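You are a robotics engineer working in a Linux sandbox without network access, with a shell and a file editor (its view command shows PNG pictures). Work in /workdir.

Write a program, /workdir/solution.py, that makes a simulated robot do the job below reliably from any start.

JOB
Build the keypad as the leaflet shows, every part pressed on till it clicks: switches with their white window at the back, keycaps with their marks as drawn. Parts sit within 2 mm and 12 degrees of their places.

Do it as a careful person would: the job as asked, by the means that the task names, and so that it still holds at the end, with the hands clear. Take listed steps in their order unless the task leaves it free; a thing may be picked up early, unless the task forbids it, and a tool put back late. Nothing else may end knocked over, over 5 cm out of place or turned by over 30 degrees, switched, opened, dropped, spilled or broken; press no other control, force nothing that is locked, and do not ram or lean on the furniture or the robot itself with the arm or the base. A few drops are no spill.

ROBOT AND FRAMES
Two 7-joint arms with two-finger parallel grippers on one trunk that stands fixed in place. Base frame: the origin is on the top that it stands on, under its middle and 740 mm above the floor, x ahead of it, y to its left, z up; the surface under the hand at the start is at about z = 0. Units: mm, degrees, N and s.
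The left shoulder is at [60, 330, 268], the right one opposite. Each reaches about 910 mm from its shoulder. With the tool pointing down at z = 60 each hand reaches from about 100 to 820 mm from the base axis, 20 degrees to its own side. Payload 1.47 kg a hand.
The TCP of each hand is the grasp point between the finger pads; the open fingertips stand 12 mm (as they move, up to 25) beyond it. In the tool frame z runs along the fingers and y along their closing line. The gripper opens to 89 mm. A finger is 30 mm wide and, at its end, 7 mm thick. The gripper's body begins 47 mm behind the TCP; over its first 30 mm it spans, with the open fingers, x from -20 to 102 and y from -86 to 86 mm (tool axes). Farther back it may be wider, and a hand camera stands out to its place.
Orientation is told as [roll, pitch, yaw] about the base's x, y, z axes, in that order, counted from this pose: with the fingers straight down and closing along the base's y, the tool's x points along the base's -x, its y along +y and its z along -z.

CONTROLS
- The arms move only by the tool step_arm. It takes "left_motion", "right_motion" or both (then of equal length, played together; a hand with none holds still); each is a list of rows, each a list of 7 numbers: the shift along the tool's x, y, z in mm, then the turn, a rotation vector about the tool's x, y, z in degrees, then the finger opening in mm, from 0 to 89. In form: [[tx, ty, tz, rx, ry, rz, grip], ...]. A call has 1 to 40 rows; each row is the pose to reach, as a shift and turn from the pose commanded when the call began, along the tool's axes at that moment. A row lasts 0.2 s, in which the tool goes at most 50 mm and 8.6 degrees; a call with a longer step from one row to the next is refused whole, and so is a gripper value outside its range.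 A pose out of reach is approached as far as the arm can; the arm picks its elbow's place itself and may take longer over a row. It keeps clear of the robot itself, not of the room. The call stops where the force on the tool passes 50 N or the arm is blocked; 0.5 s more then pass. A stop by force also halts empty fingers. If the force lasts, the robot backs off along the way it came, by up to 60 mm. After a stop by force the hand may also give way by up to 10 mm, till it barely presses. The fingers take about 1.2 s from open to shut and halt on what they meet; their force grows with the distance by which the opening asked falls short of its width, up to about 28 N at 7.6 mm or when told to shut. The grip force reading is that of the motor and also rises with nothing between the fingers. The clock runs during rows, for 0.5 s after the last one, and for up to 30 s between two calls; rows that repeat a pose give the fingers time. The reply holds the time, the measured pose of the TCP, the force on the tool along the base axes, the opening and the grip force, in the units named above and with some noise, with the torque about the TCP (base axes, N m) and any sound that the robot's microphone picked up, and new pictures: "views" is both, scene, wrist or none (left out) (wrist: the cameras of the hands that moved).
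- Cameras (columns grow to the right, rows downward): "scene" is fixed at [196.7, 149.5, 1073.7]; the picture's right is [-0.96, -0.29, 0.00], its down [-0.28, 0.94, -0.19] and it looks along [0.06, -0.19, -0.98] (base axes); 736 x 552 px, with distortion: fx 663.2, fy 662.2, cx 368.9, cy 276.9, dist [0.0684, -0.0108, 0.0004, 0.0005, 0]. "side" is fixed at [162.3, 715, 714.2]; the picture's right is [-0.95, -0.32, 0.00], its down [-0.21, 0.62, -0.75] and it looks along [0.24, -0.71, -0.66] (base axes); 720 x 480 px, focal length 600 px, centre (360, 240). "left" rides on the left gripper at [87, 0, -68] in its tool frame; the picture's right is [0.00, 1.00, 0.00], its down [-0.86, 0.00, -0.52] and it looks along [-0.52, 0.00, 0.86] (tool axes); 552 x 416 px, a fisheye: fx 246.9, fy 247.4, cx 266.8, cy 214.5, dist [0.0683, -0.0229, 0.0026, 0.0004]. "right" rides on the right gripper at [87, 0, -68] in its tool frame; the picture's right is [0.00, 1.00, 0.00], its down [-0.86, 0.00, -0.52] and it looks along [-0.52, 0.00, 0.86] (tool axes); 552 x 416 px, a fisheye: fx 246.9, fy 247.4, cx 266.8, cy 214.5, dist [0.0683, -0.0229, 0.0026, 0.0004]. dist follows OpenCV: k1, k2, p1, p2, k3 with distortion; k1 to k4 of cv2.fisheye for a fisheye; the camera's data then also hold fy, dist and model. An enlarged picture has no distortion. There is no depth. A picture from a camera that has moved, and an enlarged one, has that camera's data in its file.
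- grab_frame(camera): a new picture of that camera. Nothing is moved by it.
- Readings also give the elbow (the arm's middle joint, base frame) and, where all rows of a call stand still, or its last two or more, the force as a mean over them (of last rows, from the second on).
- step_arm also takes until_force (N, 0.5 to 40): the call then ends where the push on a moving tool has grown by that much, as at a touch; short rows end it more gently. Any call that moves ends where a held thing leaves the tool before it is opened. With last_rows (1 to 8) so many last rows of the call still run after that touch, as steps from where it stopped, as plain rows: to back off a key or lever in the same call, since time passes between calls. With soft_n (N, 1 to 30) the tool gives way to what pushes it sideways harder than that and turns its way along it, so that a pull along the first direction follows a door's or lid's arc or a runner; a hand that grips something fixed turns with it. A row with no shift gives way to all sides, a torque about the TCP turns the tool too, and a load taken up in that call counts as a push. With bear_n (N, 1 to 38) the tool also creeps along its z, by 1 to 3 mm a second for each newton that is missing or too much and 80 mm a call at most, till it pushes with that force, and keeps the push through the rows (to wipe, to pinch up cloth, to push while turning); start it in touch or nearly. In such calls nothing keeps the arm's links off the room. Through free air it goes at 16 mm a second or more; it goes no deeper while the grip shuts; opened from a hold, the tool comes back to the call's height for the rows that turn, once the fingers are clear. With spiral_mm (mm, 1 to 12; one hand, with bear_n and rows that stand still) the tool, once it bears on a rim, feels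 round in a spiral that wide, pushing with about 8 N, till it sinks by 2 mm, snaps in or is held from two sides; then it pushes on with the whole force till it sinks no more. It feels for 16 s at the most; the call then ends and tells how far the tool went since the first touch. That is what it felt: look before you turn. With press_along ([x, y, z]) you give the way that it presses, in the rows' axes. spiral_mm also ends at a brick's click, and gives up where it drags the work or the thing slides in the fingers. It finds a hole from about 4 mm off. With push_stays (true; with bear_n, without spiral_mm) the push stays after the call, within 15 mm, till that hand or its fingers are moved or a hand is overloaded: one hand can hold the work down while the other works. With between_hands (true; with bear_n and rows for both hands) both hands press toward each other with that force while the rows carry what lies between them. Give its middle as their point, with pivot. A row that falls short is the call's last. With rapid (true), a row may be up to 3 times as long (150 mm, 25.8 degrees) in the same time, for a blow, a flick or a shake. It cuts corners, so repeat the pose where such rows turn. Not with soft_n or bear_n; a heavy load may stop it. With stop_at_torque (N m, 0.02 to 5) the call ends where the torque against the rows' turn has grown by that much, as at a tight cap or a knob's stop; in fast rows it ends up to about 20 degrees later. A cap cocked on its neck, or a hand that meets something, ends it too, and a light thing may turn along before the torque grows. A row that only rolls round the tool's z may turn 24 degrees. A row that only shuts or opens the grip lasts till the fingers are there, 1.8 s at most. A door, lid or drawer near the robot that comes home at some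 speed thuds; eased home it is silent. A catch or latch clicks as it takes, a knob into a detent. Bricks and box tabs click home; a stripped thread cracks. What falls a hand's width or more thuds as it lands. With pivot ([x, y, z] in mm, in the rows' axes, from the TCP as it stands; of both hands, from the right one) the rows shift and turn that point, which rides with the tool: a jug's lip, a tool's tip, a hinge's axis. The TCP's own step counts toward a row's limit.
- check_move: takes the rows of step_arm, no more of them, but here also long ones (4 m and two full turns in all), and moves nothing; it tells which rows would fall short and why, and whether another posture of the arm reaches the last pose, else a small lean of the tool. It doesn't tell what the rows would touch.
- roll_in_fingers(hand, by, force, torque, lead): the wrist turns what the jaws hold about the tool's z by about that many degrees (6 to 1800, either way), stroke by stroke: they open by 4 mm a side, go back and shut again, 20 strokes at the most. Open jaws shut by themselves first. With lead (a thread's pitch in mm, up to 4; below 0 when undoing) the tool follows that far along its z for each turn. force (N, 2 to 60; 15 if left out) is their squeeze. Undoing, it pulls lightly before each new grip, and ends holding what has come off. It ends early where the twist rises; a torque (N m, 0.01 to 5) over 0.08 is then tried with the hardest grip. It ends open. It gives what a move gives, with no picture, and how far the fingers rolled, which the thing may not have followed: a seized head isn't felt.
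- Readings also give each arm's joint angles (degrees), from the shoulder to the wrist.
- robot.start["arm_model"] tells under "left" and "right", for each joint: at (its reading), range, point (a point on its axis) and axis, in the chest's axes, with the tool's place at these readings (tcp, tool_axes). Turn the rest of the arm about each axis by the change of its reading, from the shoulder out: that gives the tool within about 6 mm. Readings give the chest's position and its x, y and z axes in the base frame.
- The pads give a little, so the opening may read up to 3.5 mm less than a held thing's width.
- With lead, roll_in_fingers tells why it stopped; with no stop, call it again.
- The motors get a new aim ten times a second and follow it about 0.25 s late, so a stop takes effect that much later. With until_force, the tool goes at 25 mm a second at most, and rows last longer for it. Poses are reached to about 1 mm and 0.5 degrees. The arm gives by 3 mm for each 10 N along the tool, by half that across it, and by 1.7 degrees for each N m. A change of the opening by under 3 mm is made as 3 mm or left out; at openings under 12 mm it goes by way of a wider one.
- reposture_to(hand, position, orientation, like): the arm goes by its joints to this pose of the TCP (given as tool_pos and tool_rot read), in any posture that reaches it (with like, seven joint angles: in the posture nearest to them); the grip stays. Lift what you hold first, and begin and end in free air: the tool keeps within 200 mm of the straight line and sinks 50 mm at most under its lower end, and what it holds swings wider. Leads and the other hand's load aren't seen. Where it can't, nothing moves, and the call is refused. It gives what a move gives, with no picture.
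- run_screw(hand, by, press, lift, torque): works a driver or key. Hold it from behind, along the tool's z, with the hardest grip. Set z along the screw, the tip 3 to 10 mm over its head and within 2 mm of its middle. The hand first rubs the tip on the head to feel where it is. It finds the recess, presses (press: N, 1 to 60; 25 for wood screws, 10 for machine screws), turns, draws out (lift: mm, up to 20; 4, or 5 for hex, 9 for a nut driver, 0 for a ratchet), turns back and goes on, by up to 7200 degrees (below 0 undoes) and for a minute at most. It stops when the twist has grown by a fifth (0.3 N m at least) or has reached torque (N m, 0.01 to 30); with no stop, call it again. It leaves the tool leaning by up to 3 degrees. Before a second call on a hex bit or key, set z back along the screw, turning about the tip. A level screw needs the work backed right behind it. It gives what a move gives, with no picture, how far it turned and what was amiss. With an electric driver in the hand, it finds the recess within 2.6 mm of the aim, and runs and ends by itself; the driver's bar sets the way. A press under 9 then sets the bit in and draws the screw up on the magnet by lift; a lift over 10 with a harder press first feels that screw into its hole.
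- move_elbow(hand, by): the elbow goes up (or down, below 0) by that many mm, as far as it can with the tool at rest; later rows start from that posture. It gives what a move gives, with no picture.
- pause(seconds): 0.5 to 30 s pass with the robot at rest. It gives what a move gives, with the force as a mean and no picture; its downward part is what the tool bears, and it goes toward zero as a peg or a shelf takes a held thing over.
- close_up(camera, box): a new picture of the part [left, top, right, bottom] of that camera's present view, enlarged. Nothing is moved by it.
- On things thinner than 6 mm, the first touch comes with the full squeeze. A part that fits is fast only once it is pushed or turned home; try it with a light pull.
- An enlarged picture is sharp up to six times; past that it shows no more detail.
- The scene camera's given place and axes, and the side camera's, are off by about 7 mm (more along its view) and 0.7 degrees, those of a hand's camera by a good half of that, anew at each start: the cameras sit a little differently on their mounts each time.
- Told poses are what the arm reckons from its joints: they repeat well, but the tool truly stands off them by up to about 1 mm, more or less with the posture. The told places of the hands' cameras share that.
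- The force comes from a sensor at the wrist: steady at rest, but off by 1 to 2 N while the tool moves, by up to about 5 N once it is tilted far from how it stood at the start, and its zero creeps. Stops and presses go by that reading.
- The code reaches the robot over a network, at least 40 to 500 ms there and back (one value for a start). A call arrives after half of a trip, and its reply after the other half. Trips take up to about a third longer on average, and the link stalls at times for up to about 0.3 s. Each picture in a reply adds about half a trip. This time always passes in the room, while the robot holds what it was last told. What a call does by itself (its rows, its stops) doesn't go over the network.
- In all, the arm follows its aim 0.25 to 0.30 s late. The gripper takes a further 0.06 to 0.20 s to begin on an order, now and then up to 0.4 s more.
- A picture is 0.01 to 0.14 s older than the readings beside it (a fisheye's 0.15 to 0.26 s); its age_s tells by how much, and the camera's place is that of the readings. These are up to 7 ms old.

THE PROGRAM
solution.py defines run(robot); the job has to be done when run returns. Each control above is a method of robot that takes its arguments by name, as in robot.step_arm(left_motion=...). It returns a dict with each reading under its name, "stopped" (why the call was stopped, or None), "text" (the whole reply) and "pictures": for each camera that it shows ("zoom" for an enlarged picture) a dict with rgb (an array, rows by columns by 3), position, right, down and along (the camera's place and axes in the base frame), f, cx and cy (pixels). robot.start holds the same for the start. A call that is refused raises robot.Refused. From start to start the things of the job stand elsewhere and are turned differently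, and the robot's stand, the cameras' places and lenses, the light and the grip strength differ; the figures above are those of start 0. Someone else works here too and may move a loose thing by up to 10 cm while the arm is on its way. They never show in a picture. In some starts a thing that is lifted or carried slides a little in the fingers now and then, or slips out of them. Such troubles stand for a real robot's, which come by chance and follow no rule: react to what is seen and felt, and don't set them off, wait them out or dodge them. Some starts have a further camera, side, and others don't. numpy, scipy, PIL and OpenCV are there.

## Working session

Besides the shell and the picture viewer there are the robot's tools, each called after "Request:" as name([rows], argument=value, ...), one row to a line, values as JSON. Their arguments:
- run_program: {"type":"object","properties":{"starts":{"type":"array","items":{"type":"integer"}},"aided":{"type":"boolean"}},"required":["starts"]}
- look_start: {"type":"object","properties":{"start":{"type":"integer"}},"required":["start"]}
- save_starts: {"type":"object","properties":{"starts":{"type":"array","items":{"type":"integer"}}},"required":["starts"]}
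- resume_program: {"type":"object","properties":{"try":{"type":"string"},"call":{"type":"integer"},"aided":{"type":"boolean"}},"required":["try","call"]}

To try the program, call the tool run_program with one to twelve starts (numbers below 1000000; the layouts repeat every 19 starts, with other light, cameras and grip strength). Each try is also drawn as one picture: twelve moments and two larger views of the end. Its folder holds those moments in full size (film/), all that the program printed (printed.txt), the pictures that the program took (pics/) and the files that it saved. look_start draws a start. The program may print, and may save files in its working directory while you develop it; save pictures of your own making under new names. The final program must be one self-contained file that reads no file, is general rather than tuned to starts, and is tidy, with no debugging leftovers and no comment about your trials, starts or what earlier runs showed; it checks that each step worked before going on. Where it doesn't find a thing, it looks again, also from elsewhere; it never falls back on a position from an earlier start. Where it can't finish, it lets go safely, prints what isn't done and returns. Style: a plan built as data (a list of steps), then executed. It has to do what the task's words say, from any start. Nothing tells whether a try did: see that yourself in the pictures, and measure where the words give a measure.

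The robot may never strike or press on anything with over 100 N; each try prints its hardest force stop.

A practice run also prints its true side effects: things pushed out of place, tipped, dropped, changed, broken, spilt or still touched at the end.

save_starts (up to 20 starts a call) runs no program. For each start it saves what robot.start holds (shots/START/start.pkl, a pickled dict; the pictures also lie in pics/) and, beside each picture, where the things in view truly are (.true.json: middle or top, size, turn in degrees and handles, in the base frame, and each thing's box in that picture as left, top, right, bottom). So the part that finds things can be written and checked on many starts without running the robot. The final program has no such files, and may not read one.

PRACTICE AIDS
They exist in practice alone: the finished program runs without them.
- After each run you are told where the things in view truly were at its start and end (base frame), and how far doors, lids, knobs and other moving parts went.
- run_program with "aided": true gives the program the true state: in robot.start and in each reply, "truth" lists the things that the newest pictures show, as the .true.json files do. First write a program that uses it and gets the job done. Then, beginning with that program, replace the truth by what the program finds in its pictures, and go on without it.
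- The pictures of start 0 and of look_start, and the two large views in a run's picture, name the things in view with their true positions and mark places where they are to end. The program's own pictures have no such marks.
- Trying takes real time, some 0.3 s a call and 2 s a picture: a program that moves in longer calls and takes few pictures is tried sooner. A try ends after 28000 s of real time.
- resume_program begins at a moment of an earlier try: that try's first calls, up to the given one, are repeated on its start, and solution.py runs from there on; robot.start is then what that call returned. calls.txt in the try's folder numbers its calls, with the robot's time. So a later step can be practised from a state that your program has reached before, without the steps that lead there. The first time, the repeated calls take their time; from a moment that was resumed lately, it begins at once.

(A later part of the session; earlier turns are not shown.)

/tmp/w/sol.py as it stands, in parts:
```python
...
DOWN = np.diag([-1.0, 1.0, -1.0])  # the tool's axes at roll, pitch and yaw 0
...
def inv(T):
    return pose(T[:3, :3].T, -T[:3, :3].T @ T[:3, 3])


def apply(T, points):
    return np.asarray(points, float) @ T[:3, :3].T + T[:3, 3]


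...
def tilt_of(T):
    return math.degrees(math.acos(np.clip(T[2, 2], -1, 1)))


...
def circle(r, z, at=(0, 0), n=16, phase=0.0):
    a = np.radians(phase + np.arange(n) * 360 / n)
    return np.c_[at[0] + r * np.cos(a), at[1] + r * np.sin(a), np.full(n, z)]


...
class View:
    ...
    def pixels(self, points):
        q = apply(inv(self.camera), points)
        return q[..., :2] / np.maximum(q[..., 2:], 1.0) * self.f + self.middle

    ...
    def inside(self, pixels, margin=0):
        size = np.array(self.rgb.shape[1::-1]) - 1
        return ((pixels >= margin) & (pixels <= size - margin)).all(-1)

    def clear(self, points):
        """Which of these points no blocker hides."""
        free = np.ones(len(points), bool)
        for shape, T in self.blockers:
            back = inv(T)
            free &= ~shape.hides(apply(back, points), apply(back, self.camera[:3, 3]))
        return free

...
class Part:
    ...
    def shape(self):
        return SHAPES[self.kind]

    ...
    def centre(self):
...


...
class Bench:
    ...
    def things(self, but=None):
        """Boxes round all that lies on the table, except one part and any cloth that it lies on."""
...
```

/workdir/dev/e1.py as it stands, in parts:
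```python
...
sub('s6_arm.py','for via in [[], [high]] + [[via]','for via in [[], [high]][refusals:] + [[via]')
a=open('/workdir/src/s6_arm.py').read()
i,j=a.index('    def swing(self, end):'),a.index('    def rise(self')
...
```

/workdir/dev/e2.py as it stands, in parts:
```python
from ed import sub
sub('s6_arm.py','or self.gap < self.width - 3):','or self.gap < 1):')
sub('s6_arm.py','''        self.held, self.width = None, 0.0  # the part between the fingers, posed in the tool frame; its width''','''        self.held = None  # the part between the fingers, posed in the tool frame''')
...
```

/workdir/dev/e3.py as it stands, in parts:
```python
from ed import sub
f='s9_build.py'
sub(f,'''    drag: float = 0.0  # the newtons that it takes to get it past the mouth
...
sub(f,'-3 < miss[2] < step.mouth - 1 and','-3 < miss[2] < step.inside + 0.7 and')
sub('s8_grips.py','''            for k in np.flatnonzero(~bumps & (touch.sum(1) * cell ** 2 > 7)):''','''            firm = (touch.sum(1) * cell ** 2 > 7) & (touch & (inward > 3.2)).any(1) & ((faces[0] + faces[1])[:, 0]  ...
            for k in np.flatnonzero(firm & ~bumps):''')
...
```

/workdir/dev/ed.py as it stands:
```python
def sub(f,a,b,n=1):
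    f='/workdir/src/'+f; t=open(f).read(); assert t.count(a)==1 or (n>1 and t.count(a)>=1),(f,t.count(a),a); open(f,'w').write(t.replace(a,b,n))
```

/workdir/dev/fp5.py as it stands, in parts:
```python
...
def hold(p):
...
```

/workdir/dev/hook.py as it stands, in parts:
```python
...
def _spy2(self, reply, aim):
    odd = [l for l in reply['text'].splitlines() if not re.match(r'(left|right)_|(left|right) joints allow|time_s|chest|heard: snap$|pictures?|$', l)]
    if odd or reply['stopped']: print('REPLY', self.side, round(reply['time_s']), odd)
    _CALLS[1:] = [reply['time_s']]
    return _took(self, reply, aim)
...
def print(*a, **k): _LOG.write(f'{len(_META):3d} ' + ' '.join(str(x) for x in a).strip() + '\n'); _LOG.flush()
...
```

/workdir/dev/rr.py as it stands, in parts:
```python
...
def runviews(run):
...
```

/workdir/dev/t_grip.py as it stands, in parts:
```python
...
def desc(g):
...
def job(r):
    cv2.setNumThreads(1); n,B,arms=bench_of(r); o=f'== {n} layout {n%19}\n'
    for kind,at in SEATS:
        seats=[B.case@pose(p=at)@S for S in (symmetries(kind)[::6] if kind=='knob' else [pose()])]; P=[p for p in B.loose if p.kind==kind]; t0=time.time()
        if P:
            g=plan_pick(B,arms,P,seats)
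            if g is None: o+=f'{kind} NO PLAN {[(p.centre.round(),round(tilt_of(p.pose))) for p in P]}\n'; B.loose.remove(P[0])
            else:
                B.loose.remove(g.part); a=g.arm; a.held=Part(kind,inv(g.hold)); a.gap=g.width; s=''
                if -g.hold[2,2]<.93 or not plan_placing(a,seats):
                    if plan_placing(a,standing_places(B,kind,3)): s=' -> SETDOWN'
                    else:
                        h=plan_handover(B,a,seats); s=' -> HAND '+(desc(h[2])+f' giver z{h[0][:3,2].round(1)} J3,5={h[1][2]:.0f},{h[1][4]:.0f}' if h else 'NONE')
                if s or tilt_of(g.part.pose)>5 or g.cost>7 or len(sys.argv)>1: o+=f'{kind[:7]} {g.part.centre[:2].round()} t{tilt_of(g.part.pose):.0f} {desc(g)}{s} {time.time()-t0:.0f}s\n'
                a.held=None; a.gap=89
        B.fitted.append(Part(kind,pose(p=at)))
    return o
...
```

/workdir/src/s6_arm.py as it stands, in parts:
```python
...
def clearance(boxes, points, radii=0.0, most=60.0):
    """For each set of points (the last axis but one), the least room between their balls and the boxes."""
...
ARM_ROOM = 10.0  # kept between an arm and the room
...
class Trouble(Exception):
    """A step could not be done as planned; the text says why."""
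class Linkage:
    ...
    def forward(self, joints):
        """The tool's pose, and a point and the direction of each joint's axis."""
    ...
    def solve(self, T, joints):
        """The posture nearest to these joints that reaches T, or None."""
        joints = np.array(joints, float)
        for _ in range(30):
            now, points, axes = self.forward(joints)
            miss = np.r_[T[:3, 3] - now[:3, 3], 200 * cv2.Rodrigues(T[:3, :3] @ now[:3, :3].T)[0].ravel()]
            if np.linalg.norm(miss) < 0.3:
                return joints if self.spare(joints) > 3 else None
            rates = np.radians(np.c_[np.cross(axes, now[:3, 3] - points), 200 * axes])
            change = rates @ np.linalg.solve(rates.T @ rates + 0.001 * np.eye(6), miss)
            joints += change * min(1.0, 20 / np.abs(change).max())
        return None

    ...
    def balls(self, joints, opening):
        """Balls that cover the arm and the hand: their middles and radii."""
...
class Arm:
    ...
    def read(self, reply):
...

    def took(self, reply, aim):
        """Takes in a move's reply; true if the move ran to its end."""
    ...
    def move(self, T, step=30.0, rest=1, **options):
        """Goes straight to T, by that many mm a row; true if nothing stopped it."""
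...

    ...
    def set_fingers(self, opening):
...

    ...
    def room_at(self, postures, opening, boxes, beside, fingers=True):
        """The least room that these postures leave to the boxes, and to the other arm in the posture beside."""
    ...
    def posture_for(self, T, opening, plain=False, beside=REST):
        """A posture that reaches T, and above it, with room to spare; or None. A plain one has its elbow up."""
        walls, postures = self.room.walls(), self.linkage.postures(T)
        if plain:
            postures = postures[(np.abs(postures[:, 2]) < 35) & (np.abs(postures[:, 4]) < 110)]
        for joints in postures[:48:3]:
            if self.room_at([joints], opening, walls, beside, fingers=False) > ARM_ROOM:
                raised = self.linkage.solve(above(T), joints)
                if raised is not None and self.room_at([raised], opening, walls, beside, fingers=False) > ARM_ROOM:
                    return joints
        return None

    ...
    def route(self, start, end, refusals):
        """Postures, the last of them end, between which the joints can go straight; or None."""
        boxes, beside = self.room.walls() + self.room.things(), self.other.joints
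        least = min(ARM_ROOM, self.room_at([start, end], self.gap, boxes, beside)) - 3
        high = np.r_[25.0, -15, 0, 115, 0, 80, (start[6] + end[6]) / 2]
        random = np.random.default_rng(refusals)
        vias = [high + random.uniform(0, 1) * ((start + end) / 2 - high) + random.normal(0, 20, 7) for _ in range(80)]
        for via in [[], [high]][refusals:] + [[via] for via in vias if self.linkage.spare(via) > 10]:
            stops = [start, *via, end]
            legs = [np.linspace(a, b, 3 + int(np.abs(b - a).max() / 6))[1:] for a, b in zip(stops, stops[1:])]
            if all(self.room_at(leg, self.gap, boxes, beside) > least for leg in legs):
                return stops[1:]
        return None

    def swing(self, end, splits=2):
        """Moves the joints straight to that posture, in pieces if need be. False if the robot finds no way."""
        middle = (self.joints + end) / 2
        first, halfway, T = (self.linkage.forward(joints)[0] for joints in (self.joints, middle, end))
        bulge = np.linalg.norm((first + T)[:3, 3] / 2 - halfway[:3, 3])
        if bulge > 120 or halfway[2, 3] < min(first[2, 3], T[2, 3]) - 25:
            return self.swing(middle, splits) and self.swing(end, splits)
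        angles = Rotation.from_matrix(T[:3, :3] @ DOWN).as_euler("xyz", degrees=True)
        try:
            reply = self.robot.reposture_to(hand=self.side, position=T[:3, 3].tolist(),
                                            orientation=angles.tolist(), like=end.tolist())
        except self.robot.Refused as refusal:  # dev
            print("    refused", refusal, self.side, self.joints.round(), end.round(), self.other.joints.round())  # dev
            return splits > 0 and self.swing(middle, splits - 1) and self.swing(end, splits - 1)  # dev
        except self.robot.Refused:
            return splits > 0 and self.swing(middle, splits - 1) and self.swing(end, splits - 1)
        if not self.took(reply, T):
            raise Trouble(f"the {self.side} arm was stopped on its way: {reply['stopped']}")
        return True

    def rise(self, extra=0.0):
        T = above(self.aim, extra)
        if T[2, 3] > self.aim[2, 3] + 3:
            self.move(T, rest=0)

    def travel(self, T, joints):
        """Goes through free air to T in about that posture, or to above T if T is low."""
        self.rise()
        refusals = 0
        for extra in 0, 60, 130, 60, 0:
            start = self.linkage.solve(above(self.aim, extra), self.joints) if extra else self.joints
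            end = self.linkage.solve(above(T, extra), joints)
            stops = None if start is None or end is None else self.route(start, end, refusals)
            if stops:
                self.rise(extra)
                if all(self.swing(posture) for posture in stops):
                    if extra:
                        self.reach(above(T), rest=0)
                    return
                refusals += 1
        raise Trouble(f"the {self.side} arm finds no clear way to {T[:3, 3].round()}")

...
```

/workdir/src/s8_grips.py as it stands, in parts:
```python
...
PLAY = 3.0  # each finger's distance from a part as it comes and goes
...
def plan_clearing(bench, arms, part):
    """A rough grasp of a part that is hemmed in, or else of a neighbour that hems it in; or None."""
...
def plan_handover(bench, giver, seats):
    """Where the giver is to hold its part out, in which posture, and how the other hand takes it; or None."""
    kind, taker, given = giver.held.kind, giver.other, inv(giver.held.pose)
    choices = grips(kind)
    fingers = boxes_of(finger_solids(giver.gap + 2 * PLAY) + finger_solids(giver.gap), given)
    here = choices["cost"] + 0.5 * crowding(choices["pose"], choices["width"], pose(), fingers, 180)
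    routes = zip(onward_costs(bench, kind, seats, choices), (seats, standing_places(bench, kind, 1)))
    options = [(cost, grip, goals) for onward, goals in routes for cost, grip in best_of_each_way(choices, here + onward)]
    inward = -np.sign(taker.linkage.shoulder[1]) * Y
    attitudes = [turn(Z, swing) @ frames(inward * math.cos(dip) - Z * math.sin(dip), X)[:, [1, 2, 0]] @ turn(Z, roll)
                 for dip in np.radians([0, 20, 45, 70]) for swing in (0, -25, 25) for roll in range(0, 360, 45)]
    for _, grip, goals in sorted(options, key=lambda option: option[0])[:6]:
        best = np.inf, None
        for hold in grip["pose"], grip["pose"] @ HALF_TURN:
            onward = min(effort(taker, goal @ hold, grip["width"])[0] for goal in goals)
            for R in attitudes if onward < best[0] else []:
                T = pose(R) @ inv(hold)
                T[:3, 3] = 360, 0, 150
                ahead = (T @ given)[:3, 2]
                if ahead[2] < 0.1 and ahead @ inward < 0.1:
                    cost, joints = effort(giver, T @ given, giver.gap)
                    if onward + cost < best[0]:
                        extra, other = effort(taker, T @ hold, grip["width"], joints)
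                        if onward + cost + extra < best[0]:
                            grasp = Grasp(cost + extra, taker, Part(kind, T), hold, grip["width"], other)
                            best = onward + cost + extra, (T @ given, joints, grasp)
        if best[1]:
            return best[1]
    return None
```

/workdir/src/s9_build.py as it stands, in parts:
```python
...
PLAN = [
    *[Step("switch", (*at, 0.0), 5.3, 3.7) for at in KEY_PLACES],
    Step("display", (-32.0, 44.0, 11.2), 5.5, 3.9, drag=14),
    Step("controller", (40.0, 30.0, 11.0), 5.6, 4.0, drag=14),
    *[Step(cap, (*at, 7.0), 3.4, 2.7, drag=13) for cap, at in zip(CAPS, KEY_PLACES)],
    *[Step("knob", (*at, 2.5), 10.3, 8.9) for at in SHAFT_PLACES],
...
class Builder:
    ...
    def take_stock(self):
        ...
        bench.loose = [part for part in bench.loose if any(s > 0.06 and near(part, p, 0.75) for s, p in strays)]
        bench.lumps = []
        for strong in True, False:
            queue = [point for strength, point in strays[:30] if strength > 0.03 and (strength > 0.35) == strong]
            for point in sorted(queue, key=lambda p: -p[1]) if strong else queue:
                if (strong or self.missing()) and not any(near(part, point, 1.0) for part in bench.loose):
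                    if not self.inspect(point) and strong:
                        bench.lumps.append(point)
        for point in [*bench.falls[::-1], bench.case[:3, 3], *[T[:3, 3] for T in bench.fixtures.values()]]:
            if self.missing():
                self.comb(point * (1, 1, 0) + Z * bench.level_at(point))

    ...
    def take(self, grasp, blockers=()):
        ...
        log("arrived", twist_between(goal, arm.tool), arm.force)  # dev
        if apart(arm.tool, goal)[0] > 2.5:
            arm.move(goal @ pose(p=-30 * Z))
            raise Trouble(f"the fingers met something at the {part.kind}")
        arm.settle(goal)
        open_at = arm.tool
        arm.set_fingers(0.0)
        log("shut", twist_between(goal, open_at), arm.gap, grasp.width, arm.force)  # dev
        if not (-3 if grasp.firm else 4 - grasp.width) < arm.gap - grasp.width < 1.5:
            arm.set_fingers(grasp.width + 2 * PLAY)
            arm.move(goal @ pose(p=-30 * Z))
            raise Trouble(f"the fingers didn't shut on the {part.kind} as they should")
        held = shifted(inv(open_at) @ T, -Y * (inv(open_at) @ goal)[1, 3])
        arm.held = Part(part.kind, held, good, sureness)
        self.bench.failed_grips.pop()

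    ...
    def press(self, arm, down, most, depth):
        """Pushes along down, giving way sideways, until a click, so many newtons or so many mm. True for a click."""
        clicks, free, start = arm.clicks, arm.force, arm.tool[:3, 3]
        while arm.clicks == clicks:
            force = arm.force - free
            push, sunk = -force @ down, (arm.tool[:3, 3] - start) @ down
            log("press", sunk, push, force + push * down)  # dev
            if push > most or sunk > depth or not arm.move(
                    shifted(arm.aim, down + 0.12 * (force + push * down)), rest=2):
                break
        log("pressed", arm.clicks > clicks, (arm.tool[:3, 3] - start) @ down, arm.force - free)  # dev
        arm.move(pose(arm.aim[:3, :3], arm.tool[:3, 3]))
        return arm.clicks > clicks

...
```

```bash
cd /workdir/dev; cat > e4.py <<'EOF'
from ed import sub
a=open('/workdir/src/s6_arm.py').read()
i,j=a.index('    def swing(self'),a.index('    def rise(self')
sub('s6_arm.py',a[i:j],'''    def pieces(self, start, end, careful):
        """Postures that cut a swing into pieces in which the tool keeps near a line.

        Where the wrist straightens or turns over they are short, so that the robot has no other way to choose."""
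        careful = careful or min(start[5], end[5]) < 25 or max(abs(start[4]), abs(end[4])) > 100
        least = math.ceil(np.abs(end - start).max() / 25 + 0.01) if careful else 1
        for count in range(least, least + 8):
            places = np.array([self.linkage.forward(joints)[0][:3, 3] for joints in np.linspace(start, end, 2 * count + 1)])
            first, halfway, last = places[:-1:2], places[1::2], places[2::2]
            if (np.linalg.norm((first + last) / 2 - halfway, axis=1).max() < 120
                    and (np.minimum(first, last) - halfway)[:, 2].max() < 25):
                break
        return np.linspace(start, end, count + 1)[1:]

    def swing(self, end, careful):
        """Moves the joints straight to that posture. False if the robot finds no way, or takes another posture."""
        for joints in self.pieces(self.joints, end, careful):
            T = self.linkage.forward(joints)[0]
            angles = Rotation.from_matrix(T[:3, :3] @ DOWN).as_euler("xyz", degrees=True)
            before = self.joints  # dev
            try:
                reply = self.robot.reposture_to(hand=self.side, position=T[:3, 3].tolist(),
                                                orientation=angles.tolist(), like=joints.tolist())
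            except self.robot.Refused:
                print("    refused", self.side, before.round(), joints.round())  # dev
                return False
            if not self.took(reply, T):
                raise Trouble(f"the {self.side} arm was stopped on its way: {reply['stopped']}")
            if np.abs(self.joints - joints).max() > 20: print("    deviates", self.side, before.round(), joints.round(), self.joints.round())  # dev
            if np.abs(self.joints - joints)[3:].max() > 45:
                return False
        return True

''')
sub('s6_arm.py','all(self.swing(posture) for','all(self.swing(posture, refusals > 0) for')
sub('s6_arm.py','for via in [[], [high]][refusals:] +','for via in [[], [high]][refusals // 2:] +')
sub('s6_arm.py','for extra in 0, 60, 130, 60, 0:','for extra in 0, 60, 130, 60, 0, 60:')
sub('s6_arm.py','''            if self.room_at([joints], opening, walls, beside, fingers=False) > ARM_ROOM:
                raised''','''            middles, radii = self.linkage.balls(joints, opening)
            if min(self.room_at([joints], opening, walls, beside, fingers=False),
                   clearance(self.room.things(), middles[:6], radii[:6])) > ARM_ROOM:
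                raised''')
sub('s8_grips.py','T[:3, 3] = 360, 0, 150','T[:3, 3] = 360, 0, 175')
f='s9_build.py'
sub(f,'''        while arm.clicks == clicks:
''','''        for _ in range(30):
''')
sub(f,'''            if push > most or sunk > depth or not arm.move(''','''            if arm.clicks > clicks or push > most or sunk > depth or not arm.move(''')
sub(f,'''        if not (-3 if grasp.firm else 4 - grasp.width) < arm.gap - grasp.width < 1.5:
            arm.set_fingers(grasp.width + 2 * PLAY)''','''        if not (grasp.width - 3 if grasp.firm else 4) < arm.gap < np.ptp(part.shape.corners @ hold[:3, 1]) + 1.5:
            arm.set_fingers(max(arm.gap, grasp.width) + 2 * PLAY)''')
sub(f,'*bench.falls[::-1],','*bench.falls[:-3:-1],')
EOF
python e4.py; sed -i 's/|pictures?|/|head pan|pictures?|/' hook.py
python - <<'EOF'
t=open('t_grip.py').read()
t=t.replace("""o+=f'{kind} NO PLAN {[(p.centre.round(),round(tilt_of(p.pose))) for p in P]}\\n'; B.loose.remove(P[0])""","""g=plan_clearing(B,arms,P[0]); o+=f'{kind} ROUGH {[(p.centre.round(),round(tilt_of(p.pose))) for p in P]} {g and desc(g)}\\n'; B.loose.remove(P[0])""")
open('t_grip.py','w').write(t)
EOF
timeout 400 python t_grip.py | grep -E "==|HAND|ROUGH" | cut -c1-200; cd ..; python dev/build.py s9 dev/hook.py
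```

```text
== 57 layout 0
switch [256. 295.] t99 r c15.2 w13.6 tip[  0.   0. -15.] lean90 axx tool9 J3,5=47,-44 -> HAND l c1.2 w14.3 tip[6. 0. 2.] lean0 axy tool70 J3,5=-9,-44 giver z[-0.7 -0.1 -0.7] J3,5=-1,21 3s
display ROUGH [(array([472., 112.,  13.]), 3)] r c3.8 w42.0 tip[ 0.  -0.4 -2.2] lean23 axx tool20 J3,5=2,15
== 58 layout 1
switch [247. 370.] t99 l c13.0 w13.6 tip[  6.   0. -15.] lean90 axy tool9 J3,5=-12,157 -> HAND r c0.9 w14.3 tip[6. 0. 2.] lean0 axy tool20 J3,5=-1,25 giver z[ 0.4 -0.9 -0.3] J3,5=3,-40 6s
knob [ 373. -324.] t86 r c14.8 w19.7 tip[ 0.   0.  -7.5] lean90 axy tool4 J3,5=4,-9 -> HAND l c1.0 w19.9 tip[0.  0.  9.5] lean0 axx tool20 J3,5=1,12 giver z[ 0.4  0.9 -0.2] J3,5=-2,-47 5s
== 59 layout 2
== 61 layout 4
switch [396. 226.] t99 r c13.4 w13.6 tip[ -0.  -1. -15.] lean90 axx tool9 J3,5=4,6 -> HAND l c1.1 w14.3 tip[6. 0. 2.] lean0 axy tool20 J3,5=-1,12 giver z[ 0.4  0.9 -0.2] J3,5=6,-48 4s
display ROUGH [(array([472., 149.,  13.]), 4)] r c3.5 w42.7 tip[-4.7 11.  -2.4] lean4 axx tool0 J3,5=-1,1
control [324. 307.] t174 r c13.5 w15.9 tip[ 1.5  0.  -3.5] lean180 axy tool6 J3,5=27,-34 -> HAND l c2.6 w17.8 tip[ 0.   0.  -2.5] lean0 axy tool90 J3,5=-1,102 giver z[-0.  1.  0.] J3,5=3,100 2s
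== 62 layout 5
switch [397. 321.] t99 l c16.6 w13.6 tip[  1.   0. -15.] lean90 axy tool9 J3,5=-27,-159 -> HAND r c1.1 w14.3 tip[6. 0. 2.] lean0 axy tool20 J3,5=-2,11 giver z[ 0.4 -0.9 -0.2] J3,5=6,-48 3s
display ROUGH [(array([408., 238.,  13.]), 21)] r c2.2 w17.5 tip[-12.6  -0.9  -1.9] lean21 axy tool0 J3,5=-2,2
== 63 layout 6
switch [354. 217.] t99 r c12.6 w13.6 tip[  0.   0. -15.] lean90 axy tool9 J3,5=-1,-5 -> HAND l c1.1 w14.3 tip[6. 0. 2.] lean0 axy tool20 J3,5=-2,11 giver z[ 0.4  0.9 -0.2] J3,5=6,-47 5s
== 64 layout 7
control [405. 300.] t173 l c12.4 w15.9 tip[ 1.5  0.  -3.5] lean180 axy tool7 J3,5=-10,3 -> HAND r c2.5 w17.8 tip[ 0.   0.  -2.5] lean0 axy tool90 J3,5=0,102 giver z[-0. -1.  0.] J3,5=2,100 2s
== 65 layout 8
switch [182. 254.] t148 l c11.0 w13.6 tip[-0.  0.  1.] lean180 axy tool32 J3,5=3,19 -> HAND r c2.9 w14.3 tip[6. 0. 2.] lean0 axy tool90 J3,5=11,100 giver z[-0. -1. -0.] J3,5=-1,101 2s
== 69 layout 12
switch [278. 369.] t147 l c11.3 w13.6 tip[-0. -0.  1.] lean180 axx tool33 J3,5=13,39 -> HAND r c3.2 w14.3 tip[6. 0. 2.] lean0 axy tool90 J3,5=2,76 giver z[ 0.4 -0.9 -0. ] J3,5=4,141 2s
yellow  [ 196. -268.] t98 l c16.5 w18.0 tip[-0.6  0.  -9.5] lean105 axy tool7 J3,5=50,-39 -> HAND r c1.2 w16.4 tip[0. 0. 6.] lean0 axx tool90 J3,5=-1,76 giver z[ 0.1 -0.2 -1. ] J3,5=-4,6 4s
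== 73 layout 16
switch [397. 166.] t99 r c14.0 w13.6 tip[  2.   0. -15.] lean90 axy tool9 J3,5=1,4 -> HAND l c1.1 w14.3 tip[6. 0. 2.] lean0 axy tool20 J3,5=-2,11 giver z[ 0.4  0.9 -0.2] J3,5=6,-48 3s
switch [186. 242.] t128 r c16.9 w13.6 tip[-0.5  0.  -1.9] lean165 axy tool37 J3,5=20,25 -> HAND l c1.9 w14.4 tip[6.  0.  1.5] lean0 axy tool70 J3,5=-7,-43 giver z[-0.4  0.9  0.1] J3,5=4,77 2s
```

Request:
run_program(starts=[5,6,31,16,26,2], aided=true)

```text
start 5: the program ran to its end; ended at 1726 s after 1044 calls; force stops 0; side effects: none; picture: runs/026_start5/film.png
truly, at the start (base frame, mm): keypad case middle [363.0, 88.0, 26.0], turned 71.0 degrees; key switch middle [231.0, 340.0, 17.0], turned 177.0 degrees; key switch middle [285.0, 265.0, 19.0], turned 0.0 degrees; key switch middle [246.0, 200.0, 17.0], turned 175.0 degrees; key switch middle [398.0, 321.0, 16.0], turned 21.0 degrees; key switch middle [355.0, 265.0, 19.0], turned 0.0 degrees; key switch middle [355.0, 215.0, 19.0], turned 0.0 degrees; red keycap middle [340.0, -145.0, 13.0], turned -90.0 degrees; white keycap middle [280.0, -90.0, 13.0], turned 0.0 degrees; blue keycap middle [381.0, -225.0, 13.0], turned 8.0 degrees; yellow keycap middle [234.0, -297.0, 5.0], turned -79.0 degrees; grey keycap middle [340.0, -90.0, 13.0], turned -90.0 degrees; green keycap middle [134.0, -173.0, 5.0], turned -49.0 degrees; knurled knob middle [483.0, -108.0, 16.0], turned -98.0 degrees; knurled knob middle [334.0, -218.0, 16.0], turned 126.0 degrees; controller module middle [435.0, 391.0, 11.0], turned 89.0 degrees
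truly, at the end (base frame, mm): keypad case middle [363.0, 88.0, 26.0], turned 71.0 degrees; key switch middle [391.0, 44.0, 31.0], turned 72.0 degrees; key switch middle [357.0, 76.0, 31.0], turned 71.0 degrees; key switch middle [385.0, 26.0, 31.0], turned 72.0 degrees; key switch middle [397.0, 62.0, 31.0], turned 71.0 degrees; key switch middle [344.0, 40.0, 31.0], turned 71.0 degrees; key switch middle [350.0, 58.0, 31.0], turned 71.0 degrees; red keycap middle [344.0, 40.0, 42.0], turned 71.0 degrees; white keycap middle [350.0, 58.0, 42.0], turned 71.0 degrees; blue keycap middle [357.0, 76.0, 42.0], turned 71.0 degrees; yellow keycap middle [385.0, 26.0, 42.0], turned 71.0 degrees; grey keycap middle [391.0, 44.0, 42.0], turned 70.0 degrees; green keycap middle [397.0, 62.0, 42.0], turned 71.0 degrees; knurled knob middle [403.0, 99.0, 40.0], turned -66.0 degrees; knurled knob middle [412.0, 128.0, 40.0], turned 69.0 degrees; controller module middle [348.0, 136.0, 40.0], turned 71.0 degrees
128 Trouble: the display isn't home.
165 Trouble: the red cap isn't as it was.
242 The keypad is built.

start 6: the program ran to its end; ended at 3216 s after 1281 calls; force stops 0; side effects: none; picture: runs/026_start6/film.png
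truly, at the start (base frame, mm): keypad case middle [277.0, -18.0, 26.0], turned 49.0 degrees; key switch middle [180.0, 277.0, 17.0], turned 66.0 degrees; key switch middle [235.0, 215.0, 19.0], turned 0.0 degrees; key switch middle [222.0, 105.0, 17.0], turned -82.0 degrees; key switch middle [305.0, 265.0, 19.0], turned 0.0 degrees; key switch middle [354.0, 217.0, 16.0], turned -146.0 degrees; key switch middle [288.0, 130.0, 17.0], turned 114.0 degrees; red keycap middle [334.0, -163.0, 13.0], turned -120.0 degrees; white keycap middle [230.0, -140.0, 13.0], turned 0.0 degrees; blue keycap middle [384.0, -317.0, 10.0], turned -82.0 degrees; yellow keycap middle [235.0, -285.0, 13.0], turned -34.0 degrees; grey keycap middle [290.0, -140.0, 13.0], turned -90.0 degrees; green keycap middle [230.0, -195.0, 13.0], turned -90.0 degrees; knurled knob middle [442.0, 122.0, 16.0], turned -139.0 degrees; knurled knob middle [301.0, -281.0, 16.0], turned -140.0 degrees; controller module middle [433.0, 341.0, 11.0], turned 116.0 degrees
truly, at the end (base frame, mm): keypad case middle [277.0, -18.0, 26.0], turned 49.0 degrees; key switch middle [274.0, -83.0, 31.0], turned 50.0 degrees; key switch middle [84.0, 164.0, 8.0], turned -29.0 degrees; key switch middle [242.0, -55.0, 31.0], turned 50.0 degrees; key switch middle [254.0, -41.0, 31.0], turned 49.0 degrees; key switch middle [287.0, -69.0, 31.0], turned 49.0 degrees; key switch middle [267.0, -26.0, 31.0], turned 49.0 degrees; red keycap middle [334.0, -163.0, 13.0], turned -120.0 degrees; white keycap middle [230.0, -140.0, 13.0], turned 0.0 degrees; blue keycap middle [384.0, -317.0, 10.0], turned -84.0 degrees; yellow keycap middle [235.0, -285.0, 13.0], turned -34.0 degrees; grey keycap middle [290.0, -140.0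, 13.0], turned -90.0 degrees; green keycap middle [230.0, -195.0, 13.0], turned -90.0 degrees; knurled knob middle [442.0, 122.0, 16.0], turned -139.0 degrees; knurled knob middle [301.0, -281.0, 16.0], turned -140.0 degrees; controller module middle [434.0, 341.0, 11.0], turned 116.0 degrees
 87 Trouble: the switch slipped out of the right hand.
150 Trouble: no switch is seen.
176 Trouble: no switch is seen.
208 Trouble: no switch is seen.
365 Not done: the switch at -13, -41 mm from the case's middle.

start 31: the program ran to its end; ended at 1294 s after 989 calls; force stops 0; side effects: none; picture: runs/026_start31/film.png
truly, at the start (base frame, mm): keypad case middle [380.0, 27.0, 26.0], turned 99.0 degrees; key switch middle [277.0, 368.0, 8.0], turned -179.0 degrees; key switch middle [285.0, 215.0, 19.0], turned 0.0 degrees; key switch middle [247.0, 140.0, 17.0], turned -56.0 degrees; key switch middle [409.0, 232.0, 17.0], turned 11.0 degrees; key switch middle [355.0, 215.0, 19.0], turned 0.0 degrees; key switch middle [391.0, 168.0, 17.0], turned 87.0 degrees; red keycap middle [340.0, -195.0, 13.0], turned -90.0 degrees; white keycap middle [298.0, -129.0, 13.0], turned 54.0 degrees; blue keycap middle [335.0, -277.0, 13.0], turned -70.0 degrees; yellow keycap middle [196.0, -268.0, 8.0], turned -73.0 degrees; grey keycap middle [340.0, -140.0, 13.0], turned -90.0 degrees; green keycap middle [254.0, -204.0, 13.0], turned 1.0 degrees; knurled knob middle [387.0, -130.0, 16.0], turned -115.0 degrees; knurled knob middle [388.0, -281.0, 16.0], turned -71.0 degrees; controller module middle [326.0, 330.0, 14.0], turned -64.0 degrees
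truly, at the end (base frame, mm): keypad case middle [380.0, 27.0, 26.0], turned 99.0 degrees; key switch middle [423.0, 20.0, 31.0], turned 98.0 degrees; key switch middle [380.0, 13.0, 31.0], turned 99.0 degrees; key switch middle [429.0, -18.0, 31.0], turned 99.0 degrees; key switch middle [386.0, -24.0, 31.0], turned 99.0 degrees; key switch middle [383.0, -5.0, 31.0], turned 99.0 degrees; key switch middle [426.0, 1.0, 31.0], turned 98.0 degrees; red keycap middle [386.0, -24.0, 42.0], turned 98.0 degrees; white keycap middle [383.0, -5.0, 42.0], turned 99.0 degrees; blue keycap middle [380.0, 13.0, 42.0], turned 99.0 degrees; yellow keycap middle [429.0, -18.0, 42.0], turned 99.0 degrees; grey keycap middle [426.0, 1.0, 42.0], turned 98.0 degrees; green keycap middle [423.0, 20.0, 42.0], turned 99.0 degrees; knurled knob middle [406.0, 85.0, 40.0], turned -135.0 degrees; knurled knob middle [410.0, 55.0, 40.0], turned 124.0 degrees; controller module middle [345.0, 62.0, 40.0], turned 99.0 degrees
213 The keypad is built.

start 16: the program ran to its end; ended at 2032 s after 1493 calls; force stops 0; side effects: none; picture: runs/026_start16/film.png
truly, at the start (base frame, mm): keypad case middle [374.0, -63.0, 26.0], turned 44.0 degrees; key switch middle [186.0, 243.0, 9.0], turned -11.0 degrees; key switch middle [285.0, 165.0, 19.0], turned 0.0 degrees; key switch middle [244.0, 127.0, 17.0], turned -153.0 degrees; key switch middle [357.0, 276.0, 17.0], turned -5.0 degrees; key switch middle [397.0, 165.0, 16.0], turned 29.0 degrees; key switch middle [385.0, 105.0, 17.0], turned -89.0 degrees; red keycap middle [340.0, -245.0, 13.0], turned -90.0 degrees; white keycap middle [239.0, -183.0, 13.0], turned 101.0 degrees; blue keycap middle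 [335.0, -322.0, 13.0], turned -60.0 degrees; yellow keycap middle [189.0, -300.0, 5.0], turned 32.0 degrees; grey keycap middle [340.0, -190.0, 13.0], turned -90.0 degrees; green keycap middle [250.0, -267.0, 13.0], turned 95.0 degrees; knurled knob middle [469.0, -199.0, 16.0], turned 7.0 degrees; knurled knob middle [500.0, -309.0, 16.0], turned -23.0 degrees; controller module middle [468.0, 251.0, 14.0], turned -165.0 degrees
truly, at the end (base frame, mm): keypad case middle [374.0, -64.0, 26.0], turned 44.0 degrees; key switch middle [393.0, -102.0, 31.0], turned 44.0 degrees; key switch middle [363.0, -71.0, 31.0], turned 44.0 degrees; key switch middle [350.0, -84.0, 31.0], turned 43.0 degrees; key switch middle [336.0, -97.0, 31.0], turned 43.0 degrees; key switch middle [379.0, -115.0, 31.0], turned 44.0 degrees; key switch middle [365.0, -129.0, 31.0], turned 44.0 degrees; red keycap middle [336.0, -97.0, 42.0], turned 44.0 degrees; white keycap middle [350.0, -84.0, 42.0], turned 43.0 degrees; blue keycap middle [363.0, -71.0, 42.0], turned 43.0 degrees; yellow keycap middle [134.0, -260.0, 5.0], turned 25.0 degrees; grey keycap middle [340.0, -190.0, 13.0], turned -90.0 degrees; green keycap middle [250.0, -267.0, 13.0], turned 95.0 degrees; knurled knob middle [469.0, -199.0, 16.0], turned 7.0 degrees; knurled knob middle [500.0, -309.0, 16.0], turned -23.0 degrees; controller module middle [383.0, -14.0, 40.0], turned 45.0 degrees
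173 Trouble: the fingers didn't shut on the yellow cap as they should.
201 Trouble: no yellow cap is seen.
230 Trouble: no yellow cap is seen.
259 Trouble: no yellow cap is seen.
376 Not done: the yellow cap at -51, -41 mm from the case's middle.

start 26: the program ran to its end; ended at 1535 s after 1060 calls; force stops 0; side effects: none; picture: runs/026_start26/film.png
truly, at the start (base frame, mm): keypad case middle [302.0, -26.0, 26.0], turned 17.0 degrees; key switch middle [289.0, 287.0, 8.0], turned 11.0 degrees; key switch middle [287.0, 160.0, 19.0], turned 0.0 degrees; key switch middle [287.0, 110.0, 19.0], turned 0.0 degrees; key switch middle [395.0, 217.0, 17.0], turned 128.0 degrees; key switch middle [357.0, 160.0, 19.0], turned 0.0 degrees; key switch middle [357.0, 110.0, 19.0], turned 0.0 degrees; red keycap middle [388.0, -252.0, 13.0], turned 84.0 degrees; white keycap middle [255.0, -161.0, 13.0], turned 72.0 degrees; blue keycap middle [389.0, -310.0, 13.0], turned -84.0 degrees; yellow keycap middle [295.0, -311.0, 13.0], turned 51.0 degrees; grey keycap middle [396.0, -220.0, 13.0], turned -95.0 degrees; green keycap middle [232.0, -289.0, 13.0], turned 175.0 degrees; knurled knob middle [479.0, -126.0, 16.0], turned 170.0 degrees; knurled knob middle [474.0, -306.0, 16.0], turned 59.0 degrees; controller module middle [404.0, 299.0, 5.0], turned -174.0 degrees
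truly, at the end (base frame, mm): keypad case middle [301.0, -26.0, 26.0], turned 16.0 degrees; key switch middle [301.0, -69.0, 31.0], turned 16.0 degrees; key switch middle [289.0, -27.0, 31.0], turned 17.0 degrees; key switch middle [252.0, -38.0, 31.0], turned 16.0 degrees; key switch middle [282.0, -74.0, 31.0], turned 16.0 degrees; key switch middle [264.0, -79.0, 31.0], turned 16.0 degrees; key switch middle [270.0, -33.0, 31.0], turned 16.0 degrees; red keycap middle [252.0, -38.0, 42.0], turned 17.0 degrees; white keycap middle [270.0, -33.0, 42.0], turned 17.0 degrees; blue keycap middle [289.0, -27.0, 42.0], turned 16.0 degrees; yellow keycap middle [264.0, -79.0, 42.0], turned 17.0 degrees; grey keycap middle [282.0, -74.0, 42.0], turned 16.0 degrees; green keycap middle [301.0, -69.0, 42.0], turned 16.0 degrees; knurled knob middle [334.0, -51.0, 40.0], turned -174.0 degrees; knurled knob middle [363.0, -43.0, 40.0], turned 136.0 degrees; controller module middle [332.0, 15.0, 40.0], turned 17.0 degrees
144 Trouble: the red cap slipped out of the left hand.
176 Trouble: the blue cap slipped out of the left hand.
237 The keypad is built.

start 2: the program ran to its end; ended at 1292 s after 951 calls; force stops 0; side effects: none; picture: runs/026_start2/film.png
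truly, at the start (base frame, mm): keypad case middle [381.0, -35.0, 26.0], turned -96.0 degrees; key switch middle [196.0, 238.0, 8.0], turned -144.0 degrees; key switch middle [188.0, 197.0, 9.0], turned 140.0 degrees; key switch middle [226.0, 167.0, 17.0], turned -74.0 degrees; key switch middle [327.0, 304.0, 17.0], turned -130.0 degrees; key switch middle [355.0, 215.0, 19.0], turned 0.0 degrees; key switch middle [371.0, 116.0, 17.0], turned -111.0 degrees; red keycap middle [340.0, -195.0, 13.0], turned -90.0 degrees; white keycap middle [298.0, -159.0, 13.0], turned 167.0 degrees; blue keycap middle [391.0, -294.0, 13.0], turned -163.0 degrees; yellow keycap middle [303.0, -229.0, 13.0], turned -163.0 degrees; grey keycap middle [373.0, -154.0, 13.0], turned -3.0 degrees; green keycap middle [257.0, -201.0, 13.0], turned -149.0 degrees; knurled knob middle [464.0, 131.0, 16.0], turned 46.0 degrees; knurled knob middle [460.0, -244.0, 16.0], turned -10.0 degrees; controller module middle [404.0, 323.0, 14.0], turned 24.0 degrees
truly, at the end (base frame, mm): keypad case middle [382.0, -35.0, 26.0], turned -96.0 degrees; key switch middle [342.0, -18.0, 31.0], turned -96.0 degrees; key switch middle [344.0, 1.0, 31.0], turned -96.0 degrees; key switch middle [385.0, -23.0, 31.0], turned -96.0 degrees; key switch middle [346.0, 19.0, 31.0], turned -96.0 degrees; key switch middle [387.0, -4.0, 31.0], turned -96.0 degrees; key switch middle [389.0, 15.0, 31.0], turned -96.0 degrees; red keycap middle [389.0, 15.0, 42.0], turned -96.0 degrees; white keycap middle [387.0, -4.0, 42.0], turned -96.0 degrees; blue keycap middle [385.0, -23.0, 42.0], turned -96.0 degrees; yellow keycap middle [346.0, 19.0, 42.0], turned -96.0 degrees; grey keycap middle [344.0, 1.0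, 42.0], turned -96.0 degrees; green keycap middle [342.0, -18.0, 42.0], turned -96.0 degrees; knurled knob middle [342.0, -86.0, 40.0], turned 84.0 degrees; knurled knob middle [345.0, -56.0, 40.0], turned 71.0 degrees; controller module middle [407.0, -79.0, 40.0], turned -96.0 degrees
 90 Trouble: the switch slipped out of the right hand.
218 The keypad is built.
```

```bash
cd /workdir; grep -h -E "refused|deviates" runs/026*/log.txt | sed -e 's/  */ /g' -e 's/\. / /g' | cut -c1-150 | head -20
```

```text
232 deviates right [ 1 -1 2 138 0 42 64.] [ 41 -1 2 137 -0 45 27.] [ 21 -1 22 137 0 44 27.]
 48 deviates right [ 38 -10 20 147 -11 64 154.] [ 87 0 -23 136 8 68 -166.] [ 65 0 -2 136 8 68 -166.]
 67 deviates left [ -25 4 10 132 13 67 -157.] [ 14 2 -8 135 22 62 -143.] [ -14 2 20 135 21 62 -142.]
```

```bash
cd /workdir; P='pick |held|Trouble|REPLY|shut|refit|inspect|handover|comb|view is left'; W=200 dev/lg 026_start6 "$P" 84 150 | grep -v "as much as" | head -24; echo; W=200 dev/lg 026_start16 "$P" 171 201 | head -20; dev/lg 026_start6 'STATE' 84 100; dev/lg 026_start16 'STATE' 170 202
```

```text
 84 pick right switch [235.05 215.06 18.99] 0.2 7.19 14.3 [6. 0. 2.03] [0. 0. -1.]
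 86 refit 0.8 0.78 [-1.26 -0.71 -1.12 0.17 1.07 0.06]
 86 shut [0.19 0.07 -0.17 -0.17 0.07 -0.16] 13.9 14.3 [0.14 -0.08 0.06]
 87 held 13.9 [-0.16 0.13 -0.39] [-0.21 0.62 -0.03] 0.79 [0.79, 0.78, 0.63]
 87 REPLY right 541 ['heard: thud', 'stopped (right hand): the held thing left the tool; the commanded pose is now the measured one']
 87 Trouble: the switch slipped out of the right hand.
 98 A view is left out: the left arm finds no clear way to [-10. 162. 104.].
 98 inspect 1 [90. 163.5 5.] None 0.0 0.0
101 inspect 3 [297. -96. 13.] grey cap 0.73 0.0 [286.55 -91.11 11.39] 6.48 139.13
104 inspect 3 [354. 18. 13.] grey cap 0.55 0.0 [346.69 4.5 11.81] 134.15 94.0
107 inspect 3 [354. 18. 13.] grey cap 0.61 0.0 [356.74 7.3 5.08] 68.49 46.75
110 comb [262.1 61. 8.] [((0.37), 'switch', array([267., -28., 29.])), ((0.32), 'switch', array([281., 127., 15.])), ((0.3), 'switch', array([214., -10., 29.])), ((0.3), 'switch', array([352., 120., 1
113 comb [277.08 -18.46 28.79] [((0.32), 'switch', array([266., -28., 29.])), ((0.32), 'switch', array([294., 31., 31.])), ((0.31), 'switch', array([293., -105., 43.])), ((0.31), 'switch', array([298.
116 comb [309.74 9.49 28.79] [((0.36), 'switch', array([286., -70., 28.])), ((0.35), 'switch', array([266., -27., 29.])), ((0.33), 'switch', array([259., -45., 33.])), ((0.32), 'switch', array([245., 
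119 comb [270.15 214.7 18.] [((0.36), 'switch', array([304., 164., 15.])), ((0.36), 'switch', array([185., 270., 18.])), ((0.35), 'switch', array([305., 166., 19.])), ((0.34), 'switch', array([234., 2
122 comb [395.31 214.84 15.] [((0.38), 'switch', array([395., 263., 14.])), ((0.36), 'switch', array([359., 220., 16.])), ((0.36), 'switch', array([395., 261., 14.])), ((0.36), 'switch', array([396., 
122 pick right switch [288.22 130.11 16.62] 0.05 8.05 14.55 [8.17 0. 4.29] [0.26 0. -0.97]
124 refit 0.81 0.79 [-0.13 1.47 -0.5 0.3 0.17 -0.1]
124 shut [0.06 -0.25 0.12 -0.03 0.28 -0.14] 14.8 14.55 [-0.32 0.39 0.58]
125 held 14.5 [0.09 0.16 -0.21] [0.05 0.46 0.03] 0.75 [0.75, 0.75, 0.75]
127 held 14.5 [-0.03 0.05 0.03] [-0.21 0.23 -0.11] 0.81 [0.81, 0.81, 0.8]
130 pick right switch [179.82 277.17 16.92] 0.1 9.22 14.55 [0. 8.17 4.29] [0. 0.26 -0.97]
132 refit 0.84 0.81 [-0.94 1.02 -0.65 -0.34 -0.17 -0.01]
132 shut [0.2 -0.08 -0.11 -0.06 -0.03 0.08] 14.5 14.55 [-1.45 0.39 0.06]

171 pick left yellow cap [188.68 -300.25 4.79] 0.17 8.67 17.47 [-7.9 0. 5.29] [-0.26 0. -0.97]
173 refit 0.87 0.83 [-0.54 0.87 0.3 -0.38 -0.14 0.]
173 shut [-0.72 0.15 -0.11 0.27 0.19 0.08] 0.0 17.47 [-0.02 -0.42 0.46]
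173 Trouble: the fingers didn't shut on the yellow cap as they should.
183 A view is left out: the right arm finds no clear way to [62. -191. 107.].
184 inspect 1 [138. -259.5 5.] None 0.0 0.0
186 inspect 2 [357. 505.5 5.] None 0.0 0.0
189 inspect 3 [322.5 393. 5.] None 0.0 0.0
192 comb [373.15 -63.61 28.22] []
195 comb [359.81 -40.54 28.22] []
198 comb [319.95 165.2 18.] []
201 comb [445.16 164.9 15.] []
201 Trouble: no yellow cap is seen.
 84 STATE 5 pick_one call 309 t [513.8]
 87 STATE 6 insert call 324 t [537.4]
 87 STATE 7 take_stock call 325 t [540.8]
171 STATE 24 pick_one call 803 t [1032.9]
173 STATE 25 take_stock call 822 t [1058.7]
201 STATE 26 pick_one call 913 t [1195.2]
201 STATE 27 take_stock call 913 t [1195.2]
```

```bash
cd /workdir/dev; cat > t_sv.py <<'EOF'
from rr import *
run,k0,k1=sys.argv[1],int(sys.argv[2]),int(sys.argv[3]); p=np.array([float(v) for v in sys.argv[4:7]])
M,get=runviews('/workdir/runs/'+run); ims=[];lab=[]
for k in range(k0,k1+1):
    v=get(k); u=v.pixels(p)
    if v.inside(u) and apply(inv(v.camera),p)[2]>0:
        im=v.rgb.copy(); cv2.circle(im,tuple(int(x) for x in u),22,(255,0,0),2); ims.append(im); lab.append(f'{k} {v.meta["side"]} clear={v.clear(p[None])[0]}')
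print(lab); ims=[cv2.resize(i,(380,380)) for i in ims[:4]]
old=cv2.imread('v.png') if len(sys.argv)>7 else None
row=np.hstack(ims+[np.zeros((380,380,3),np.uint8)]*(4-len(ims)))[...,::-1]
cv2.imwrite('v.png',row if old is None else np.vstack([old,row]))
EOF
python t_sv.py 026_start6 88 97 84 164 8; python t_sv.py 026_start16 174 183 134 -260 5 add
```

```text
['94 left clear=True', '97 left clear=True']
['180 right clear=True', '183 right clear=True']
```

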